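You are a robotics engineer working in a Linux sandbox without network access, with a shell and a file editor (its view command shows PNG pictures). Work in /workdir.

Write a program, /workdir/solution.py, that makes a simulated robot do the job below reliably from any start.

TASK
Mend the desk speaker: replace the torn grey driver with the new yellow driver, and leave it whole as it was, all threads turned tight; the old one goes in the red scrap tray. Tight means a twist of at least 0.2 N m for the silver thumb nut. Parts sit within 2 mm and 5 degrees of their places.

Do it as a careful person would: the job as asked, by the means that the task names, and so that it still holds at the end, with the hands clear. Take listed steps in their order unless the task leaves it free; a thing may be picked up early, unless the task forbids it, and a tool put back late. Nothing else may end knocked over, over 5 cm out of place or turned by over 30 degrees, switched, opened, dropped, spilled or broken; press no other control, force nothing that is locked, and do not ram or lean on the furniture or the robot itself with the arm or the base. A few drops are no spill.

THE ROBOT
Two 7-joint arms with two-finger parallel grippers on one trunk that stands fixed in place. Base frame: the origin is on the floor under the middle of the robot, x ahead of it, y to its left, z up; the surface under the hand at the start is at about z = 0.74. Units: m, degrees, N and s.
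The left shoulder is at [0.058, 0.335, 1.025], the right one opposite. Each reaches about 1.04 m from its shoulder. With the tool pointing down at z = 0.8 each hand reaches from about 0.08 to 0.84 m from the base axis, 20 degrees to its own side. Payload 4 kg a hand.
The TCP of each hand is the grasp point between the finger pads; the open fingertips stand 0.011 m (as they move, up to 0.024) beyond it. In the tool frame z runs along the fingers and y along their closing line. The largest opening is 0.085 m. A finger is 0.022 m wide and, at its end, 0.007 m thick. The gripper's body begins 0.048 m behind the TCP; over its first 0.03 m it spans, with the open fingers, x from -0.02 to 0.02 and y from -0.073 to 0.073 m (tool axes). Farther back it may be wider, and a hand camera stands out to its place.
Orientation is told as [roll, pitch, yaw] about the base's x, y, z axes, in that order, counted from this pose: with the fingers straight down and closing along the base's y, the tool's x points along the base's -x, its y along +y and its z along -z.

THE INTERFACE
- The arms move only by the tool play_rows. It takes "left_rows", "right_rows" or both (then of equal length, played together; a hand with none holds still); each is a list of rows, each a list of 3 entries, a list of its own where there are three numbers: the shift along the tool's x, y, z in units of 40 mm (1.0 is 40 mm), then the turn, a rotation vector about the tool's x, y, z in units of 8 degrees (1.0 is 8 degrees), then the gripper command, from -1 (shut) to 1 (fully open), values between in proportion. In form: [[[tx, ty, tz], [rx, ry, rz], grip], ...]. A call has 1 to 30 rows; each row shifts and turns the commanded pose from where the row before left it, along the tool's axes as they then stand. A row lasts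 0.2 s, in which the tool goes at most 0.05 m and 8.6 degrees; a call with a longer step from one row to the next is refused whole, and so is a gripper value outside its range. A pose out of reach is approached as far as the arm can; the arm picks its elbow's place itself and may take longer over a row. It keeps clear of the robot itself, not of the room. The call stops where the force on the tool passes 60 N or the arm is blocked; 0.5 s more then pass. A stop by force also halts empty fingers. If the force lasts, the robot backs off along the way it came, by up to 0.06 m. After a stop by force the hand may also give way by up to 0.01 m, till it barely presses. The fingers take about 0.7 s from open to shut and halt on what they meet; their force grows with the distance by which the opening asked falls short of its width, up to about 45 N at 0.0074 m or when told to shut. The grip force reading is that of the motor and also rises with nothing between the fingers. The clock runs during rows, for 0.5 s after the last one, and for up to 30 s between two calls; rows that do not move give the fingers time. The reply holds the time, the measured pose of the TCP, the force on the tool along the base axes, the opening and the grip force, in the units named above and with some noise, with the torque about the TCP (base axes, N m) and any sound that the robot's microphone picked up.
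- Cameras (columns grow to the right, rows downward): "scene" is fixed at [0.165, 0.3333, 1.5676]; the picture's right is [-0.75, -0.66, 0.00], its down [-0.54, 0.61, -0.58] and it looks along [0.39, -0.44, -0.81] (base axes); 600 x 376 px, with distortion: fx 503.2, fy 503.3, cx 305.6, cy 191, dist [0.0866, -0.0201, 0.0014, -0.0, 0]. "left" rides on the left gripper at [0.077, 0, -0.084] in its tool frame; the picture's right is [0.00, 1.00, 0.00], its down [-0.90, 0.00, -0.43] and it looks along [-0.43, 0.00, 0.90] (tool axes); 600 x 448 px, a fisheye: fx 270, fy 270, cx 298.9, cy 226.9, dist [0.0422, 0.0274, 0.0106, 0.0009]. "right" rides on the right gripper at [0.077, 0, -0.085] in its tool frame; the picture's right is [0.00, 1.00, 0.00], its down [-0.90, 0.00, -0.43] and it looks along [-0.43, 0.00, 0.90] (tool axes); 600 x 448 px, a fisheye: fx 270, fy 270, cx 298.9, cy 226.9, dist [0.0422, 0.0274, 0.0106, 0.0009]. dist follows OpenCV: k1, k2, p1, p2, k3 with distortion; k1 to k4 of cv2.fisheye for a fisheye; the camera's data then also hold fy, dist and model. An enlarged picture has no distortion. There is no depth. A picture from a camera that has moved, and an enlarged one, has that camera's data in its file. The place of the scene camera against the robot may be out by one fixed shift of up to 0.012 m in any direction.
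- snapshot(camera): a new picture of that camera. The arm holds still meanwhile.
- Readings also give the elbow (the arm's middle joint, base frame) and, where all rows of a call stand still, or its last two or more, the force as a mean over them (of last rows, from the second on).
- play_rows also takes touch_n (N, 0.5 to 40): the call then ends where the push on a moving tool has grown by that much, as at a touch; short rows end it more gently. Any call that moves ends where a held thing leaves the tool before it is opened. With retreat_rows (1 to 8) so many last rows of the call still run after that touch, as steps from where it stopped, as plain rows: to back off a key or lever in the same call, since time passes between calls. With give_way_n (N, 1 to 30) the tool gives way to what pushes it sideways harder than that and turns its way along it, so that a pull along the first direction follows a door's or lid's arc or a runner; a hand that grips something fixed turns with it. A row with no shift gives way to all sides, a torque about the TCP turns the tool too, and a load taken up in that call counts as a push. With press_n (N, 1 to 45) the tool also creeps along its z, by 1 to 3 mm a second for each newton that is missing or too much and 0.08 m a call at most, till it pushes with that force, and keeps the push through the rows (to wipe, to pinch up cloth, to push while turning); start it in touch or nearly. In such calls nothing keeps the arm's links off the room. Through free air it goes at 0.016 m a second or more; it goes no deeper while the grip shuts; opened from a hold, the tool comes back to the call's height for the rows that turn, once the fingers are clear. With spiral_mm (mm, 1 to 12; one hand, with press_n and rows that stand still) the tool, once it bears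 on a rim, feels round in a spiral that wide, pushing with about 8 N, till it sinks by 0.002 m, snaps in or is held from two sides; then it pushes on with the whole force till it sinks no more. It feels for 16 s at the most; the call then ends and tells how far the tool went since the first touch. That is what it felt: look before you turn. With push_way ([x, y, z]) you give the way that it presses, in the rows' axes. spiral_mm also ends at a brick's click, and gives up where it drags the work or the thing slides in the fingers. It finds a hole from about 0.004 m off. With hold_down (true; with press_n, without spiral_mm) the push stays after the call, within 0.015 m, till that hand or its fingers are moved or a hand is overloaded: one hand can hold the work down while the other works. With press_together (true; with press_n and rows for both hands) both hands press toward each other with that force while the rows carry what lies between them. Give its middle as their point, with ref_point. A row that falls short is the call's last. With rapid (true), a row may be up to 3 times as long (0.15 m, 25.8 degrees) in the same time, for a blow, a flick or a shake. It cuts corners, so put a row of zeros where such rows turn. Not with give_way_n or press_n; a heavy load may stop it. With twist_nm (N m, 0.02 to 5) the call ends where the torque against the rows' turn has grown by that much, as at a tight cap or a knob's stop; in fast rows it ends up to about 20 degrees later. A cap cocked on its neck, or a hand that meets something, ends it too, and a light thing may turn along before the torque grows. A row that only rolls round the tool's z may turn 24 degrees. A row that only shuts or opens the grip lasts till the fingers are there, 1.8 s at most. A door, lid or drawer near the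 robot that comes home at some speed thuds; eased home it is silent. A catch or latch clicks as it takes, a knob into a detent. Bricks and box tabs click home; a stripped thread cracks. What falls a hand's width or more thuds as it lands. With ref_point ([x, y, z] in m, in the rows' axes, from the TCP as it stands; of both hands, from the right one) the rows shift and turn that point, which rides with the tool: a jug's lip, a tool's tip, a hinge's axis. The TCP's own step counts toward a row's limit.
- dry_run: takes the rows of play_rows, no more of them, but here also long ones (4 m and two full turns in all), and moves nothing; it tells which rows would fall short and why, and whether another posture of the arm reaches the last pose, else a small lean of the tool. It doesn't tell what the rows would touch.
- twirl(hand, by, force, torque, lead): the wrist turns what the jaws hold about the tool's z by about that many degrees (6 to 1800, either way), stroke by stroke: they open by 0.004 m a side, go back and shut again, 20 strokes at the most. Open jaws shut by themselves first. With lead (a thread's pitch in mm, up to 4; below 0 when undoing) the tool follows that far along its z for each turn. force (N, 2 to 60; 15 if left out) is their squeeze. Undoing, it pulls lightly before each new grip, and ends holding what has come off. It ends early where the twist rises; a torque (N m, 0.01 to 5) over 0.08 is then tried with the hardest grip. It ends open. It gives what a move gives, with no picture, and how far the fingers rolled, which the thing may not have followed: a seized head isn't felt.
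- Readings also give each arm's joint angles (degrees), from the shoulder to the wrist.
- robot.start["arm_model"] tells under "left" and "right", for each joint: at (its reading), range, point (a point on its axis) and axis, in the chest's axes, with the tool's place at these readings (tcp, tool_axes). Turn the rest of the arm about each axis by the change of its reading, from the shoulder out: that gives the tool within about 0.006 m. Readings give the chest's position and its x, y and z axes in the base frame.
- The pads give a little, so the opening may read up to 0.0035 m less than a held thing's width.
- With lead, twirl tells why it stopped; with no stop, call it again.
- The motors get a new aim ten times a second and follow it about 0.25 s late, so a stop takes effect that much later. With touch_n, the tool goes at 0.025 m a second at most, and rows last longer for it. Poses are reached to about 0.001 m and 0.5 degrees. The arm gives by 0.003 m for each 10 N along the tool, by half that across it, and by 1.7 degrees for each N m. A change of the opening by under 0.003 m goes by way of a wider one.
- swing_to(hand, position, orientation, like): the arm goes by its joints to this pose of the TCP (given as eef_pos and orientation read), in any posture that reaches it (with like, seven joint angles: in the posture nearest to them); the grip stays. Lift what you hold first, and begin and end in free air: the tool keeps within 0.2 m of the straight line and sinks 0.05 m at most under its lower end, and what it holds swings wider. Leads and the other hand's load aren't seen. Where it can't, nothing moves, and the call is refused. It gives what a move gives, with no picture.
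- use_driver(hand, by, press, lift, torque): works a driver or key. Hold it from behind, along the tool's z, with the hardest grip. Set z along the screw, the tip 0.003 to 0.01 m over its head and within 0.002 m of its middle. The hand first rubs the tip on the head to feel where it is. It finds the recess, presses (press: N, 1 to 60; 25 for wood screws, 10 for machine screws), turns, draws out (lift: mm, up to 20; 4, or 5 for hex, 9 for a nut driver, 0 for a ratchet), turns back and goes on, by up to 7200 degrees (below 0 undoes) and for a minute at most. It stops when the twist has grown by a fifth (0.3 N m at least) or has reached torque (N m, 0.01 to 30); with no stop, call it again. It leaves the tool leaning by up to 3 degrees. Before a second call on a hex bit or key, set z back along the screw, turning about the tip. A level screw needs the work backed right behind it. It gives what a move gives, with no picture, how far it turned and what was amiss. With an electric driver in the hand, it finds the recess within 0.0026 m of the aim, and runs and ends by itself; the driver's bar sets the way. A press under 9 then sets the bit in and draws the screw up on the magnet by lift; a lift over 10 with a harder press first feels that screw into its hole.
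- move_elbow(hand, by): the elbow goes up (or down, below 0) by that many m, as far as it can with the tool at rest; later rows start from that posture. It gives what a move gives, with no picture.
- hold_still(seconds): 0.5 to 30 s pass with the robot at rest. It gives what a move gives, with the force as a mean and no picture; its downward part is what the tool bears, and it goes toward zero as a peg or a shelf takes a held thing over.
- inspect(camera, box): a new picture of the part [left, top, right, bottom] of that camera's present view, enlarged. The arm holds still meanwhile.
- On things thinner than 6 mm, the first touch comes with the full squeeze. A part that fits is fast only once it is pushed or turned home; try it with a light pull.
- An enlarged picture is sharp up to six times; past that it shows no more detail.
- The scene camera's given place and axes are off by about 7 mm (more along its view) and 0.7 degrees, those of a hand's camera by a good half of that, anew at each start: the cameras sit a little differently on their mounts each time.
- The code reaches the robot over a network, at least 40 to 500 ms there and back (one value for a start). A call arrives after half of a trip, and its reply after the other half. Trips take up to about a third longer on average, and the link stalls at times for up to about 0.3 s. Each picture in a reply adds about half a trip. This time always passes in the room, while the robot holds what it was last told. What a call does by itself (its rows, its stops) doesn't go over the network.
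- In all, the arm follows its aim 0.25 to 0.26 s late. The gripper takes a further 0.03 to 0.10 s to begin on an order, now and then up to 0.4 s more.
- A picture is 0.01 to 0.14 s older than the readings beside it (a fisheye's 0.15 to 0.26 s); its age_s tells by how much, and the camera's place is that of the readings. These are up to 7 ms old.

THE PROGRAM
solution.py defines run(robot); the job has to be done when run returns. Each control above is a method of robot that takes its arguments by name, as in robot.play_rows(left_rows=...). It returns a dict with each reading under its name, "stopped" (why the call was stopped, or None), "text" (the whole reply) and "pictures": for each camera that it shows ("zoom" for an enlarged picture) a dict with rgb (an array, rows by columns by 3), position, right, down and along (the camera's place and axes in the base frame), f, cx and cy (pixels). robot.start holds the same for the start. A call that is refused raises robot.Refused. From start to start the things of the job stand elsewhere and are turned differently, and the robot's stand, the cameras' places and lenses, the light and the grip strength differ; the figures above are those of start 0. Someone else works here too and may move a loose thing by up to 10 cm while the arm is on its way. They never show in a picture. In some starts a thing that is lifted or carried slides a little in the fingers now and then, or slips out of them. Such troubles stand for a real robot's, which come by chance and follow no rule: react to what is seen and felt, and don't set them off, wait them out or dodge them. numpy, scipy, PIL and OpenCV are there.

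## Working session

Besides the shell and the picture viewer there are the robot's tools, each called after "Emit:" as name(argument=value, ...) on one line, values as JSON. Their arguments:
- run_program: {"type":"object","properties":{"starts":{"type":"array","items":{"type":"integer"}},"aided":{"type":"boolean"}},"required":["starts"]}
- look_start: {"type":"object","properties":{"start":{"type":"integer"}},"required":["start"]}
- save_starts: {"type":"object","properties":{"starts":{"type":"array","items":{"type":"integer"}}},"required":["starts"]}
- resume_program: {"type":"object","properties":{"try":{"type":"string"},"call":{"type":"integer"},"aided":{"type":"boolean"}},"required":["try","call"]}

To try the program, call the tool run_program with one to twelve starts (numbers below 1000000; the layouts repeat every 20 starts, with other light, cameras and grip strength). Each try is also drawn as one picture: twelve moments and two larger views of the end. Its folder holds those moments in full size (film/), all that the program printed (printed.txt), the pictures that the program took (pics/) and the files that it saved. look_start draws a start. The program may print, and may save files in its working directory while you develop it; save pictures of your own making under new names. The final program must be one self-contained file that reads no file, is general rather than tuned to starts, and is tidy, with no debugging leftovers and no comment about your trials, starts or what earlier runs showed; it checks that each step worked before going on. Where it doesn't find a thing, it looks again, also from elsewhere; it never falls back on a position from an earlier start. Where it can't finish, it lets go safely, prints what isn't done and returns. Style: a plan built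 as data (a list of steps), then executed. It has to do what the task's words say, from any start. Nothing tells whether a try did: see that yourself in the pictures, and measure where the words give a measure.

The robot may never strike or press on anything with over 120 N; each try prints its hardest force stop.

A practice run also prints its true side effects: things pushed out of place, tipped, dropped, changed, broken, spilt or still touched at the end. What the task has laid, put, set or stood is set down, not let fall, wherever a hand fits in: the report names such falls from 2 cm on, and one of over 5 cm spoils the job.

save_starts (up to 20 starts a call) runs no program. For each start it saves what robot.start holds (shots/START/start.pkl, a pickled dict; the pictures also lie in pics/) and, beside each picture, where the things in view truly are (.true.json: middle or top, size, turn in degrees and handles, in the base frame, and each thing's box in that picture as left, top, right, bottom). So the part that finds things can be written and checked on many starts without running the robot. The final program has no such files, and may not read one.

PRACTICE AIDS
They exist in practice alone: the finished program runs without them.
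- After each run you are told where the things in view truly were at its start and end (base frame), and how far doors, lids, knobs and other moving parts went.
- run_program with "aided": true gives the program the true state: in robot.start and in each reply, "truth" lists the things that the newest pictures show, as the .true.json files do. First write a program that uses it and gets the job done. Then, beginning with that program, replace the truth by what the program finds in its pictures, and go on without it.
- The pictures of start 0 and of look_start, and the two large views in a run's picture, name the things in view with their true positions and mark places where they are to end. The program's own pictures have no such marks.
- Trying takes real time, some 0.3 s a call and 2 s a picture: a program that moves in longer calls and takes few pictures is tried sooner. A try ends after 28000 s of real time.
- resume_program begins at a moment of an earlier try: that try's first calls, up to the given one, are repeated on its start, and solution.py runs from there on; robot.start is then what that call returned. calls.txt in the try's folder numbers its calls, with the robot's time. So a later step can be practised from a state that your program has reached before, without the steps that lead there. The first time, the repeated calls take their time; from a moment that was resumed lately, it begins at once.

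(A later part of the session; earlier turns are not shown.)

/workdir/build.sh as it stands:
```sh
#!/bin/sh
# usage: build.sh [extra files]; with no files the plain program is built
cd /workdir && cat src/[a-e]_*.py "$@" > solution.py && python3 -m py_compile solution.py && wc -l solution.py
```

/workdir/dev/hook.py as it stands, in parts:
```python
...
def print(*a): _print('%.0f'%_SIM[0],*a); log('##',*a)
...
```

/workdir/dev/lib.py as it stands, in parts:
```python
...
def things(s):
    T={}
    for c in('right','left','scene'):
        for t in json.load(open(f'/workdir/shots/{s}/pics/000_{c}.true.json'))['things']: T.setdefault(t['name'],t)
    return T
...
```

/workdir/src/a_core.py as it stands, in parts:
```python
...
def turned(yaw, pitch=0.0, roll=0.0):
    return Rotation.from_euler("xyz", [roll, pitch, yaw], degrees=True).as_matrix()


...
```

Emit:
run_program(starts=[0,4,5,6,7,9,11,16], aided=true)

```text
start 0: the program ran to its end; ended at 1181 s after 711 calls; force stops 0; side effects: none; picture: runs/032_start0/film.png
truly, at the start (base frame, m): wooden speaker cabinet middle [0.513, -0.054, 0.796], turned -93.0 degrees; new yellow driver middle [0.542, -0.27, 0.758], turned -107.0 degrees; black clamp plate middle [0.514, -0.03, 0.82], turned -93.0 degrees; silver grille middle [0.514, -0.03, 0.826], turned -93.0 degrees; red rubber washer middle [0.516, 0.017, 0.835], turned -93.0 degrees; red rubber washer middle [0.511, -0.077, 0.835], turned -93.0 degrees; silver thumb nut middle [0.516, 0.017, 0.847], turned -93.0 degrees; silver thumb nut middle [0.511, -0.077, 0.847], turned -93.0 degrees; torn grey driver middle [0.514, -0.03, 0.8], turned -93.0 degrees; scrap top [0.61, 0.205, 0.744], turned -90.0 degrees; red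 scrap tray middle [0.61, 0.205, 0.755], turned -90.0 degrees; desk speaker leaflet middle [0.716, -0.103, 0.873], turned -89.0 degrees; red silicone pad middle [0.425, 0.405, 0.744], turned 0.0 degrees; press plate middle [0.595, 0.415, 0.757], turned -90.0 degrees; yellow buffer middle [0.442, 0.55, 0.746], turned -90.0 degrees; black thumb nut middle [0.382, 0.539, 0.747], turned -90.0 degrees
truly, at the end (base frame, m): wooden speaker cabinet middle [0.52, -0.052, 0.796], turned -96.0 degrees; new yellow driver middle [0.542, -0.27, 0.758], turned -107.0 degrees; black clamp plate middle [0.523, -0.028, 0.82], turned -96.0 degrees; silver grille middle [0.524, -0.027, 0.826], turned -96.0 degrees; red rubber washer middle [0.44, 0.111, 0.744], turned -64.0 degrees; red rubber washer middle [0.45, -0.028, 0.744], turned -172.0 degrees; silver thumb nut middle [0.483, -0.01, 0.82], turned -60.0 degrees; silver thumb nut middle [0.43, -0.211, 0.747], turned 153.0 degrees; torn grey driver middle [0.522, -0.028, 0.8], turned -96.0 degrees; scrap top [0.61, 0.205, 0.744], turned -90.0 degrees; desk speaker leaflet middle [0.716, -0.103, 0.873], turned -89.0 degrees; red silicone pad middle [0.425, 0.405, 0.744], turned 0.0 degrees; black thumb nut middle [0.382, 0.539, 0.747], turned -90.0 degrees; yellow buffer middle [0.442, 0.55, 0.746], turned -90.0 degrees; black thumb nut middle [0.382, 0.601, 0.747], turned -90.0 degrees; red scrap tray middle [0.61, 0.205, 0.755], turned -90.0 degrees
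223 LAB inner nut ok 77s above rest ([-94.0, 0.0], 100, 0) nofeel 0/0 z0 0>0 
616 LAB outer nut FAILED 280s way36 rest ([32.0, -39.0], 65, 49) nofeel 0/49 z70 0>0 -180/0 z75 -30>50 ('WRONG', ([0.43, -0.211, 0.747], 0))
743 LAB inner washer FAILED 110s way73 rest ([-46.0, -66.0], 0, 0) nofeel 0/0 z0 12>12 0/0 z0 12>12 ('WRONG', ([0.45, -0.028, 0.744], 0))
899 LAB outer washer ok 139s way65 rest ([47.0, -66.0], 0, 0) nofeel -90/90 z10 12>12 -90/90 z10 0>50 0/0 z0 0>0 
1146 LAB grille FAILED 230s above rest ([-0.0, -1.0], 82, 0) nofeel nofeel ('WRONG', ([0.524, -0.027, 0.826], 0))

start 4: the program crashed; ended at 372 s after 246 calls; force stops 0; side effects: none; picture: runs/032_start4/film.png
truly, at the start (base frame, m): wooden speaker cabinet middle [0.438, -0.02, 0.796], turned -68.0 degrees; new yellow driver middle [0.549, -0.202, 0.758], turned -79.0 degrees; black clamp plate middle [0.429, 0.002, 0.82], turned -68.0 degrees; silver grille middle [0.429, 0.002, 0.826], turned -68.0 degrees; red rubber washer middle [0.411, 0.045, 0.835], turned -68.0 degrees; red rubber washer middle [0.446, -0.042, 0.835], turned -68.0 degrees; silver thumb nut middle [0.411, 0.045, 0.847], turned -68.0 degrees; silver thumb nut middle [0.446, -0.042, 0.847], turned -68.0 degrees; torn grey driver middle [0.429, 0.002, 0.8], turned -68.0 degrees; scrap top [0.56, 0.205, 0.744], turned -90.0 degrees; red scrap tray middle [0.56, 0.205, 0.755], turned -90.0 degrees; press plate middle [0.545, 0.415, 0.757], turned -90.0 degrees; red silicone pad middle [0.375, 0.405, 0.744], turned 0.0 degrees; desk speaker leaflet middle [0.742, 0.012, 0.873], turned -92.0 degrees
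truly, at the end (base frame, m): wooden speaker cabinet middle [0.436, -0.019, 0.796], turned -67.0 degrees; new yellow driver middle [0.549, -0.202, 0.758], turned -79.0 degrees; black clamp plate middle [0.427, 0.004, 0.82], turned -66.0 degrees; silver grille middle [0.427, 0.003, 0.827], turned -66.0 degrees; red rubber washer middle [0.408, 0.046, 0.835], turned -67.0 degrees; red rubber washer middle [0.445, -0.039, 0.836], turned -58.0 degrees; silver thumb nut middle [0.408, 0.046, 0.847], turned -67.0 degrees; silver thumb nut middle [0.448, -0.068, 0.817], turned -35.0 degrees; torn grey driver middle [0.427, 0.003, 0.8], turned -67.0 degrees; scrap top [0.56, 0.205, 0.744], turned -90.0 degrees; desk speaker leaflet middle [0.742, 0.012, 0.873], turned -92.0 degrees; red scrap tray middle [0.56, 0.205, 0.755], turned -90.0 degrees; red silicone pad middle [0.375, 0.405, 0.744], turned 0.0 degrees; black thumb nut middle [0.332, 0.539, 0.747], turned -90.0 degrees; yellow buffer middle [0.392, 0.55, 0.746], turned -90.0 degrees; black thumb nut middle [0.332, 0.601, 0.747], turned -90.0 degrees
Traceback (most recent call last):
  File "solution.py", line 1528, in run
    lab(job,step[1],n,rng)
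    ~~~^^^^^^^^^^^^^^^^^^^
  File "solution.py", line 1512, in lab
    job.travel(job.hand.aim,CRUISE+.05,job.hand.yaw); job.look()
    ~~~~~~~~~~^^^^^^^^^^^^^^^^^^^^^^^^^^^^^^^^^^^^^^
  File "solution.py", line 792, in travel
    hand.move(rows + hand.wait(3))
    ~~~~~~~~~^^^^^^^^^^^^^^^^^^^^^
  File "solution.py", line 297, in move
    raise Trouble(stop)
<run_path>.Trouble: stopped in row 3 (right hand): the held thing left the tool; the commanded pose is now the measured one

start 5: the program crashed; ended at 740 s after 408 calls; force stops 0; side effects: none; picture: runs/032_start5/film.png
truly, at the start (base frame, m): wooden speaker cabinet middle [0.386, -0.219, 0.796], turned -65.0 degrees; new yellow driver middle [0.512, -0.338, 0.758], turned -90.0 degrees; black clamp plate middle [0.375, -0.197, 0.82], turned -65.0 degrees; silver grille middle [0.375, -0.197, 0.826], turned -65.0 degrees; red rubber washer middle [0.355, -0.155, 0.835], turned -65.0 degrees; red rubber washer middle [0.396, -0.24, 0.835], turned -65.0 degrees; silver thumb nut middle [0.355, -0.155, 0.847], turned -65.0 degrees; silver thumb nut middle [0.396, -0.24, 0.847], turned -65.0 degrees; torn grey driver middle [0.375, -0.197, 0.8], turned -65.0 degrees; scrap top [0.428, 0.063, 0.744], turned 55.0 degrees; desk speaker leaflet middle [0.668, -0.147, 0.873], turned -88.0 degrees; red scrap tray middle [0.428, 0.063, 0.755], turned 55.0 degrees
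truly, at the end (base frame, m): 
166 LAB inner nut ok 24s 
467 LAB outer nut ok 182s above rest ([30.0, 21.0], 91, 180) nofeel -180/180 z96 -30>50 -90/90 z13 0>50 0/0 z0 0>0 
584 LAB inner washer FAILED 100s way60 rest ([44.0, -66.0], 0, 0) nofeel 0/0 z0 0>0 0/0 z0 0>0 ('WRONG', ([0.36, -0.309, 0.744], 0))
663 LAB outer washer ok 63s above rest ([14.0, 21.0], 91, 180) nofeel 0/180 z91 0>0 ('WRONG', ([0.341, -0.041, 0.745], 178))
Traceback (most recent call last):
  File "solution.py", line 1528, in run
    lab(job,step[1],n,rng)
    ~~~^^^^^^^^^^^^^^^^^^^
  File "solution.py", line 1512, in lab
    job.travel(job.hand.aim,CRUISE+.05,job.hand.yaw); job.look()
    ~~~~~~~~~~^^^^^^^^^^^^^^^^^^^^^^^^^^^^^^^^^^^^^^
  File "solution.py", line 792, in travel
    hand.move(rows + hand.wait(3))
    ~~~~~~~~~^^^^^^^^^^^^^^^^^^^^^
  File "solution.py", line 297, in move
    raise Trouble(stop)
<run_path>.Trouble: stopped in row 2 (right hand): the arm was blocked (upper arm on something outside); the commanded pose is now the measured one

start 6: the program ran to its end; ended at 2487 s after 1836 calls; force stops 0; side effects: none; picture: runs/032_start6/film.png
truly, at the start (base frame, m): wooden speaker cabinet middle [0.45, -0.242, 0.796], turned -116.0 degrees; new yellow driver middle [0.474, -0.383, 0.758], turned -101.0 degrees; black clamp plate middle [0.461, -0.22, 0.82], turned -116.0 degrees; silver grille middle [0.461, -0.22, 0.826], turned -116.0 degrees; red rubber washer middle [0.481, -0.178, 0.835], turned -116.0 degrees; red rubber washer middle [0.44, -0.263, 0.835], turned -116.0 degrees; silver thumb nut middle [0.481, -0.178, 0.847], turned -116.0 degrees; silver thumb nut middle [0.44, -0.263, 0.847], turned -116.0 degrees; torn grey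 driver middle [0.461, -0.22, 0.8], turned -116.0 degrees; scrap top [0.462, -0.03, 0.744], turned -17.0 degrees; red scrap tray middle [0.462, -0.03, 0.755], turned -17.0 degrees; red silicone pad middle [0.325, 0.255, 0.744], turned 0.0 degrees; desk speaker leaflet middle [0.688, -0.155, 0.873], turned -93.0 degrees; press plate middle [0.495, 0.265, 0.757], turned -90.0 degrees
truly, at the end (base frame, m): wooden speaker cabinet middle [0.45, -0.241, 0.796], turned -113.0 degrees; new yellow driver middle [0.571, -0.438, 0.758], turned 106.0 degrees; black clamp plate middle [0.395, -0.371, 0.779], turned -113.0 degrees; silver grille middle [0.552, -0.317, 0.745], turned -89.0 degrees; red rubber washer middle [0.33, -0.067, 0.744], turned -66.0 degrees; red rubber washer middle [0.272, -0.278, 0.744], turned -42.0 degrees; silver thumb nut middle [0.351, -0.121, 0.747], turned 18.0 degrees; silver thumb nut middle [0.397, -0.188, 0.747], turned 79.0 degrees; torn grey driver middle [0.463, -0.029, 0.762], turned 31.0 degrees; scrap top [0.462, -0.03, 0.744], turned -17.0 degrees; yellow buffer middle [0.342, 0.4, 0.746], turned -90.0 degrees; yellow buffer middle [0.342, 0.455, 0.746], turned -90.0 degrees; black thumb nut middle [0.282, 0.389, 0.747], turned -90.0 degrees; black thumb nut middle [0.282, 0.451, 0.747], turned -90.0 degrees; red silicone pad middle [0.325, 0.255, 0.744], turned 0.0 degrees; desk speaker leaflet middle [0.691, -0.154, 0.873], turned -92.0 degrees
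382 LAB inner nut FAILED 246s way25 rest ([-49.0, -72.0], 0, 180) nofeel -180/180 z5 12>12 -180/180 z5 12>12 ('WRONG', ([0.397, -0.188, 0.747], 180))
700 LAB outer nut ok 199s above rest ([43.0, -69.0], 0, 180) nofeel -90/90 z13 20>-30 0/0 z0 0>0 
787 LAB inner washer ok 71s above rest ([-0.0, 0.0], 100, 27) felt 0/0 z0 0>0 
957 LAB outer washer ok 154s way43 rest ([57.0, -137.0], -4, 90) nofeel -90/90 z10 12>12 0/0 z0 0>0 -90/90 z10 20>-30 0/0 z0 0>0 
1051 LAB grille FAILED 77s way46 rest ([55.0, 123.0], 0, 180) nofeel 0/180 z0 0>0 0/180 z0 ('WRONG', ([0.552, -0.317, 0.745], 180))
1257 LAB clamp plate FAILED 189s way56 rest ([160.0, 1.0], 0, 41) nofeel nofeel ('WRONG', ([0.399, -0.367, 0.782], 41))
2322 LAB new driver ok 1038s above rest ([0.0, -1.0], 42, 0) felt -68/0 z28 0>50 -68/70 z28 0>0 -68/70 z28 20>-30 -68/0 z28 0>50 -68/69 z28 20>-30 -180/0 z100 -30>50 felt -68/0 z28 0>50 -68/69 z28 0>0 -68/69 z28 20>-30 -68/0 z28 0>50 0/0 z0 0>0 
2402 LAB new driver ok 80s above rest ([-1.0, -1.0], 42, 0) felt 0/0 z0 0>0 
2485 LAB new driver ok 83s above rest ([-1.0, -0.0], 42, 0) felt 0/0 z0 0>0

start 7: the program ran to its end; ended at 2284 s after 1346 calls; force stops 0; side effects: none; picture: runs/032_start7/film.png
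truly, at the start (base frame, m): wooden speaker cabinet middle [0.409, -0.09, 0.796], turned -100.0 degrees; new yellow driver middle [0.48, -0.182, 0.758], turned -77.0 degrees; black clamp plate middle [0.413, -0.066, 0.82], turned -100.0 degrees; silver grille middle [0.413, -0.066, 0.826], turned -100.0 degrees; red rubber washer middle [0.422, -0.02, 0.835], turned -100.0 degrees; red rubber washer middle [0.405, -0.113, 0.835], turned -100.0 degrees; silver thumb nut middle [0.422, -0.02, 0.847], turned -100.0 degrees; silver thumb nut middle [0.405, -0.113, 0.847], turned -100.0 degrees; torn grey driver middle [0.413, -0.066, 0.8], turned -100.0 degrees; scrap top [0.431, 0.127, 0.744], turned 103.0 degrees; red scrap tray middle [0.431, 0.127, 0.755], turned 103.0 degrees; desk speaker leaflet middle [0.686, -0.084, 0.873], turned -101.0 degrees
truly, at the end (base frame, m): wooden speaker cabinet middle [0.408, -0.09, 0.796], turned -99.0 degrees; new yellow driver middle [0.52, -0.182, 0.758], turned -66.0 degrees; black clamp plate middle [0.562, 0.098, 0.742], turned 130.0 degrees; silver grille middle [0.555, -0.071, 0.745], turned -105.0 degrees; red rubber washer middle [0.301, 0.081, 0.744], turned -100.0 degrees; red rubber washer middle [0.464, -0.222, 0.744], turned -64.0 degrees; silver thumb nut middle [0.52, 0.032, 0.747], turned -43.0 degrees; silver thumb nut middle [0.348, -0.248, 0.747], turned 53.0 degrees; torn grey driver middle [0.431, 0.13, 0.762], turned -99.0 degrees; scrap top [0.431, 0.128, 0.744], turned 103.0 degrees; desk speaker leaflet middle [0.692, -0.085, 0.873], turned -101.0 degrees; red silicone pad middle [0.375, 0.455, 0.744], turned 0.0 degrees; black thumb nut middle [0.332, 0.589, 0.747], turned -90.0 degrees;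 yellow buffer middle [0.392, 0.6, 0.746], turned -90.0 degrees; press plate middle [0.545, 0.465, 0.757], turned -90.0 degrees; black thumb nut middle [0.332, 0.651, 0.747], turned -90.0 degrees
332 LAB inner nut ok 184s way65 rest ([-93.0, -2.0], 100, 0) nofeel 0/0 z0 12>12 
710 LAB outer nut ok 248s way62 rest ([-32.0, -128.0], 0, 180) nofeel -180/180 z5 -30>50 -90/90 z13 0>50 0/0 z0 0>0 
908 LAB inner washer FAILED 180s way74 rest ([-94.0, 1.0], 91, 0) nofeel -90/0 z101 12>12 -90/0 z14 0>50 ('WRONG', ([0.42, -0.02, 0.836], 0))
1011 LAB outer washer ok 82s way54 rest ([-38.0, -61.0], 0, 0) nofeel 0/0 z0 -12>-12 
1115 LAB grille ok 84s above rest ([0.0, 0.0], 82, 0) felt 0/0 z0 0>0 
1215 LAB grille FAILED 100s way69 rest ([-25.0, 142.0], 0, 180) nofeel 0/180 z0 12>12 0/180 z0 -12>-12 ('WRONG', ([0.556, -0.069, 0.904], 168))
1319 LAB clamp plate ok 86s above rest ([0.0, 1.0], 78, 0) felt 0/0 z0 0>0 
1479 LAB clamp plate ok 160s way18 rest ([33.0, 7.0], 77, 0) nofeel 0/0 z70 0>0 
1597 LAB new driver ok 94s way22 rest ([-1.0, 1.0], 42, 0) felt 0/0 z0 0>0 
1693 LAB new driver ok 96s above rest ([0.0, -0.0], 42, 0) felt 0/0 z0 0>0 
2282 LAB new driver ok 589s way55 rest ([186.0, 163.0], -15, 69) nofeel -68/69 z28 12>12 -68/69 z98 -12>-12 felt -68/69 z28 0>0 -68/69 z28 20>-30 0/0 z0 0>0

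start 9: the program ran to its end; ended at 1510 s after 885 calls; force stops 0; side effects: sp washer0 on the floor; picture: runs/032_start9/film.png
truly, at the start (base frame, m): wooden speaker cabinet middle [0.391, -0.182, 0.796], turned -130.0 degrees; new yellow driver middle [0.46, -0.327, 0.758], turned -82.0 degrees; black clamp plate middle [0.407, -0.163, 0.82], turned -130.0 degrees; silver grille middle [0.407, -0.163, 0.826], turned -130.0 degrees; red rubber washer middle [0.437, -0.128, 0.835], turned -130.0 degrees; red rubber washer middle [0.376, -0.199, 0.835], turned -130.0 degrees; silver thumb nut middle [0.437, -0.127, 0.847], turned -130.0 degrees; silver thumb nut middle [0.376, -0.199, 0.847], turned -130.0 degrees; torn grey driver middle [0.407, -0.163, 0.8], turned -130.0 degrees; scrap top [0.445, 0.035, 0.744], turned 33.0 degrees; desk speaker leaflet middle [0.673, -0.222, 0.873], turned -94.0 degrees; red scrap tray middle [0.445, 0.035, 0.755], turned 33.0 degrees
truly, at the end (base frame, m): wooden speaker cabinet middle [0.39, -0.183, 0.796], turned -128.0 degrees; new yellow driver middle [0.52, -0.059, 0.758], turned 124.0 degrees; black clamp plate middle [0.341, -0.371, 0.742], turned 130.0 degrees; silver grille middle [0.369, -0.396, 0.748], turned 140.0 degrees; red rubber washer middle [0.5, -0.22, 0.744], turned 125.0 degrees; silver thumb nut middle [0.35, -0.03, 0.747], turned -24.0 degrees; silver thumb nut middle [0.292, -0.043, 0.747], turned 173.0 degrees; torn grey driver middle [0.445, 0.036, 0.762], turned -146.0 degrees; scrap top [0.445, 0.035, 0.744], turned 33.0 degrees; desk speaker leaflet middle [0.673, -0.222, 0.873], turned -94.0 degrees; red scrap tray middle [0.445, 0.035, 0.755], turned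 33.0 degrees; black thumb nut middle [0.282, 0.439, 0.747], turned -90.0 degrees; yellow buffer middle [0.342, 0.45, 0.746], turned -90.0 degrees; black thumb nut middle [0.282, 0.501, 0.747], turned -90.0 degrees; yellow buffer middle [0.342, 0.505, 0.746], turned -90.0 degrees; red silicone pad middle [0.325, 0.305, 0.744], turned 0.0 degrees
230 LAB inner nut ok 84s way52 rest ([-93.0, -3.0], 100, 0) nofeel 0/0 z0 -12>-12 
449 LAB outer nut ok 94s above rest ([1.0, -0.0], 106, 0) felt 0/0 z0 0>0 
552 LAB inner washer ok 86s above rest ([0.0, 0.0], 91, 0) felt 0/0 z0 0>0 
746 LAB outer washer FAILED 176s way69 rest ([32.0, 109.0], 0, 0) nofeel -90/0 z80 0>0 nofeel ('WRONG', ([0.5, -0.22, 0.744], 0))
971 LAB grille FAILED 206s way21 rest ([-40.0, -10.0], 82, 36) nofeel nofeel ('WRONG', ([0.426, -0.13, 0.845], 43))
1184 LAB clamp plate FAILED 194s felt ('WRONG', ([0.341, -0.371, 0.742], 0))
1308 LAB new driver ok 100s above rest ([-1.0, 0.0], 42, 0) felt 0/0 z0 0>0 
1407 LAB new driver ok 100s above rest ([-0.0, 1.0], 42, 0) felt 0/0 z0 0>0 
1508 LAB new driver ok 100s above rest ([0.0, -0.0], 42, 0) felt 0/0 z0 0>0

start 11: the program ran to its end; ended at 1238 s after 761 calls; force stops 0; side effects: none; picture: runs/032_start11/film.png
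truly, at the start (base frame, m): wooden speaker cabinet middle [0.393, -0.134, 0.796], turned -140.0 degrees; new yellow driver middle [0.374, -0.346, 0.758], turned -113.0 degrees; black clamp plate middle [0.412, -0.118, 0.82], turned -140.0 degrees; silver grille middle [0.412, -0.118, 0.826], turned -140.0 degrees; red rubber washer middle [0.447, -0.088, 0.835], turned -140.0 degrees; red rubber washer middle [0.376, -0.149, 0.835], turned -140.0 degrees; silver thumb nut middle [0.447, -0.088, 0.847], turned -140.0 degrees; silver thumb nut middle [0.376, -0.149, 0.847], turned -140.0 degrees; torn grey driver middle [0.412, -0.118, 0.8], turned -140.0 degrees; scrap top [0.51, 0.105, 0.744], turned -90.0 degrees; red scrap tray middle [0.51, 0.105, 0.755], turned -90.0 degrees; desk speaker leaflet middle [0.681, -0.184, 0.873], turned -87.0 degrees; press plate middle [0.495, 0.315, 0.757], turned -90.0 degrees; red silicone pad middle [0.325, 0.305, 0.744], turned 0.0 degrees
truly, at the end (base frame, m): wooden speaker cabinet middle [0.395, -0.134, 0.796], turned -138.0 degrees; new yellow driver middle [0.417, -0.281, 0.758], turned -169.0 degrees; black clamp plate middle [0.364, -0.015, 0.751], turned -134.0 degrees; silver grille middle [0.348, 0.01, 0.745], turned -180.0 degrees; red rubber washer middle [0.504, -0.178, 0.744], turned -39.0 degrees; red rubber washer middle [0.451, -0.221, 0.744], turned -122.0 degrees; silver thumb nut middle [0.244, -0.027, 0.747], turned 125.0 degrees; silver thumb nut middle [0.576, -0.277, 0.747], turned 29.0 degrees; torn grey driver middle [0.51, 0.107, 0.762], turned -145.0 degrees; scrap top [0.51, 0.105, 0.744], turned -90.0 degrees; yellow buffer middle [0.342, 0.45, 0.746], turned -90.0 degrees; black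 thumb nut middle [0.282, 0.439, 0.747], turned -90.0 degrees; yellow buffer middle [0.342, 0.505, 0.746], turned -90.0 degrees; black thumb nut middle [0.282, 0.501, 0.747], turned -90.0 degrees; desk speaker leaflet middle [0.686, -0.183, 0.873], turned -86.0 degrees; red silicone pad middle [0.325, 0.305, 0.744], turned 0.0 degrees
243 LAB inner nut FAILED 100s way39 rest ([-94.0, -4.0], 100, 0) nofeel -180/180 z5 0>0 -180/180 z5 0>0 ('WRONG', ([0.576, -0.277, 0.747], 180))
456 LAB outer nut FAILED 91s way55 rest ([34.0, 230.0], 0, 180) nofeel -180/180 z5 -30>50 -180/180 z5 -30>50 ('WRONG', ([0.244, -0.027, 0.747], 180))
534 LAB inner washer ok 62s way50 rest ([-45.0, 50.0], 70, 0) nofeel 0/0 z70 0>0 
610 LAB outer washer ok 60s above rest ([22.0, -17.0], 91, 180) nofeel 0/180 z91 0>0 ('WRONG', ([0.5, -0.178, 0.744], 180))
719 LAB grille ok 91s above rest ([0.0, 0.0], 82, 0) felt 0/0 z0 0>0 
794 LAB grille ok 75s way54 rest ([4.0, 142.0], -1, 173) nofeel 0/173 z0 12>12 ('WRONG', ([0.348, 0.01, 0.745], 180))
988 LAB clamp plate FAILED 176s way42 rest ([-34.0, -107.0], 9, 180) nofeel 0/180 z0 0>0 0/180 z0 ('WRONG', ([0.364, -0.015, 0.751], 180))
1095 LAB new driver ok 87s above rest ([0.0, 0.0], 42, 0) felt 0/0 z0 0>0 
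1180 LAB new driver ok 84s above rest ([0.0, -0.0], 42, 0) felt 0/0 z0 0>0 
1236 LAB new driver ok 56s 0/0 z0 0>0

start 16: the program ran to its end; ended at 1060 s after 506 calls; force stops 0; side effects: sp nut0 on the floor; picture: runs/032_start16/film.png
truly, at the start (base frame, m): wooden speaker cabinet middle [0.511, -0.113, 0.796], turned -50.0 degrees; new yellow driver middle [0.65, -0.356, 0.758], turned -91.0 degrees; black clamp plate middle [0.496, -0.095, 0.82], turned -50.0 degrees; silver grille middle [0.496, -0.095, 0.826], turned -50.0 degrees; red rubber washer middle [0.465, -0.059, 0.835], turned -50.0 degrees; red rubber washer middle [0.526, -0.13, 0.835], turned -50.0 degrees; silver thumb nut middle [0.465, -0.059, 0.847], turned -50.0 degrees; silver thumb nut middle [0.526, -0.13, 0.847], turned -50.0 degrees; torn grey driver middle [0.496, -0.095, 0.8], turned -50.0 degrees; scrap top [0.56, 0.155, 0.744], turned -90.0 degrees; red scrap tray middle [0.56, 0.155, 0.755], turned -90.0 degrees; press plate middle [0.545, 0.365, 0.757], turned -90.0 degrees; red silicone pad middle [0.375, 0.355, 0.744], turned 0.0 degrees; desk speaker leaflet middle [0.737, -0.053, 0.873], turned -91.0 degrees; yellow buffer middle [0.392, 0.5, 0.746], turned -90.0 degrees; black thumb nut middle [0.332, 0.489, 0.747], turned -90.0 degrees
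truly, at the end (base frame, m): wooden speaker cabinet middle [0.501, -0.103, 0.796], turned -48.0 degrees; new yellow driver middle [0.65, -0.356, 0.758], turned -91.0 degrees; black clamp plate middle [0.365, -0.016, 0.742], turned -123.0 degrees; silver grille middle [0.406, -0.129, 0.745], turned -47.0 degrees; red rubber washer middle [0.443, 0.07, 0.744], turned -88.0 degrees; red rubber washer middle [0.565, -0.259, 0.744], turned 100.0 degrees; silver thumb nut middle [0.738, -0.507, 0.007], turned 165.0 degrees; silver thumb nut middle [0.45, -0.212, 0.747], turned 1.0 degrees; torn grey driver middle [0.484, -0.085, 0.8], turned -50.0 degrees; scrap top [0.56, 0.155, 0.744], turned -90.0 degrees; desk speaker leaflet middle [0.737, -0.053, 0.873], turned -91.0 degrees; black thumb nut middle [0.332, 0.489, 0.747], turned -90.0 degrees; red silicone pad middle [0.375, 0.355, 0.744], turned 0.0 degrees; yellow buffer middle [0.392, 0.5, 0.746], turned -90.0 degrees; black thumb nut middle [0.332, 0.551, 0.747], turned -90.0 degrees; yellow buffer middle [0.392, 0.555, 0.746], turned -90.0 degrees
358 LAB inner nut ok 200s way45 rest ([55.0, -32.0], 70, 0) nofeel 0/0 z70 0>0 
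559 LAB outer nut FAILED 62s above rest ([0.0, -1.0], 106, 0) ('WRONG', ([0.464, -0.06, 0.904], 7))
660 LAB inner washer ok 81s above rest ([-22.0, 2.0], 91, 179) nofeel 0/179 z91 12>12 ('WRONG', ([0.565, -0.259, 0.744], 180))
788 LAB outer washer ok 109s way73 rest ([-64.0, -59.0], 0, 0) nofeel 0/0 z0 0>0 0/0 z0 0>0 
890 LAB grille ok 81s way73 rest ([45.0, -216.0], 0, 180) nofeel 0/180 z0 0>0 ('WRONG', ([0.352, 0.01, 0.745], 180))
982 LAB grille FAILED 92s way18 rest ([-19.0, -88.0], 0, 180) nofeel 0/180 z0 12>12 0/180 z0 ('WRONG', ([0.406, -0.129, 0.745], 180))
```

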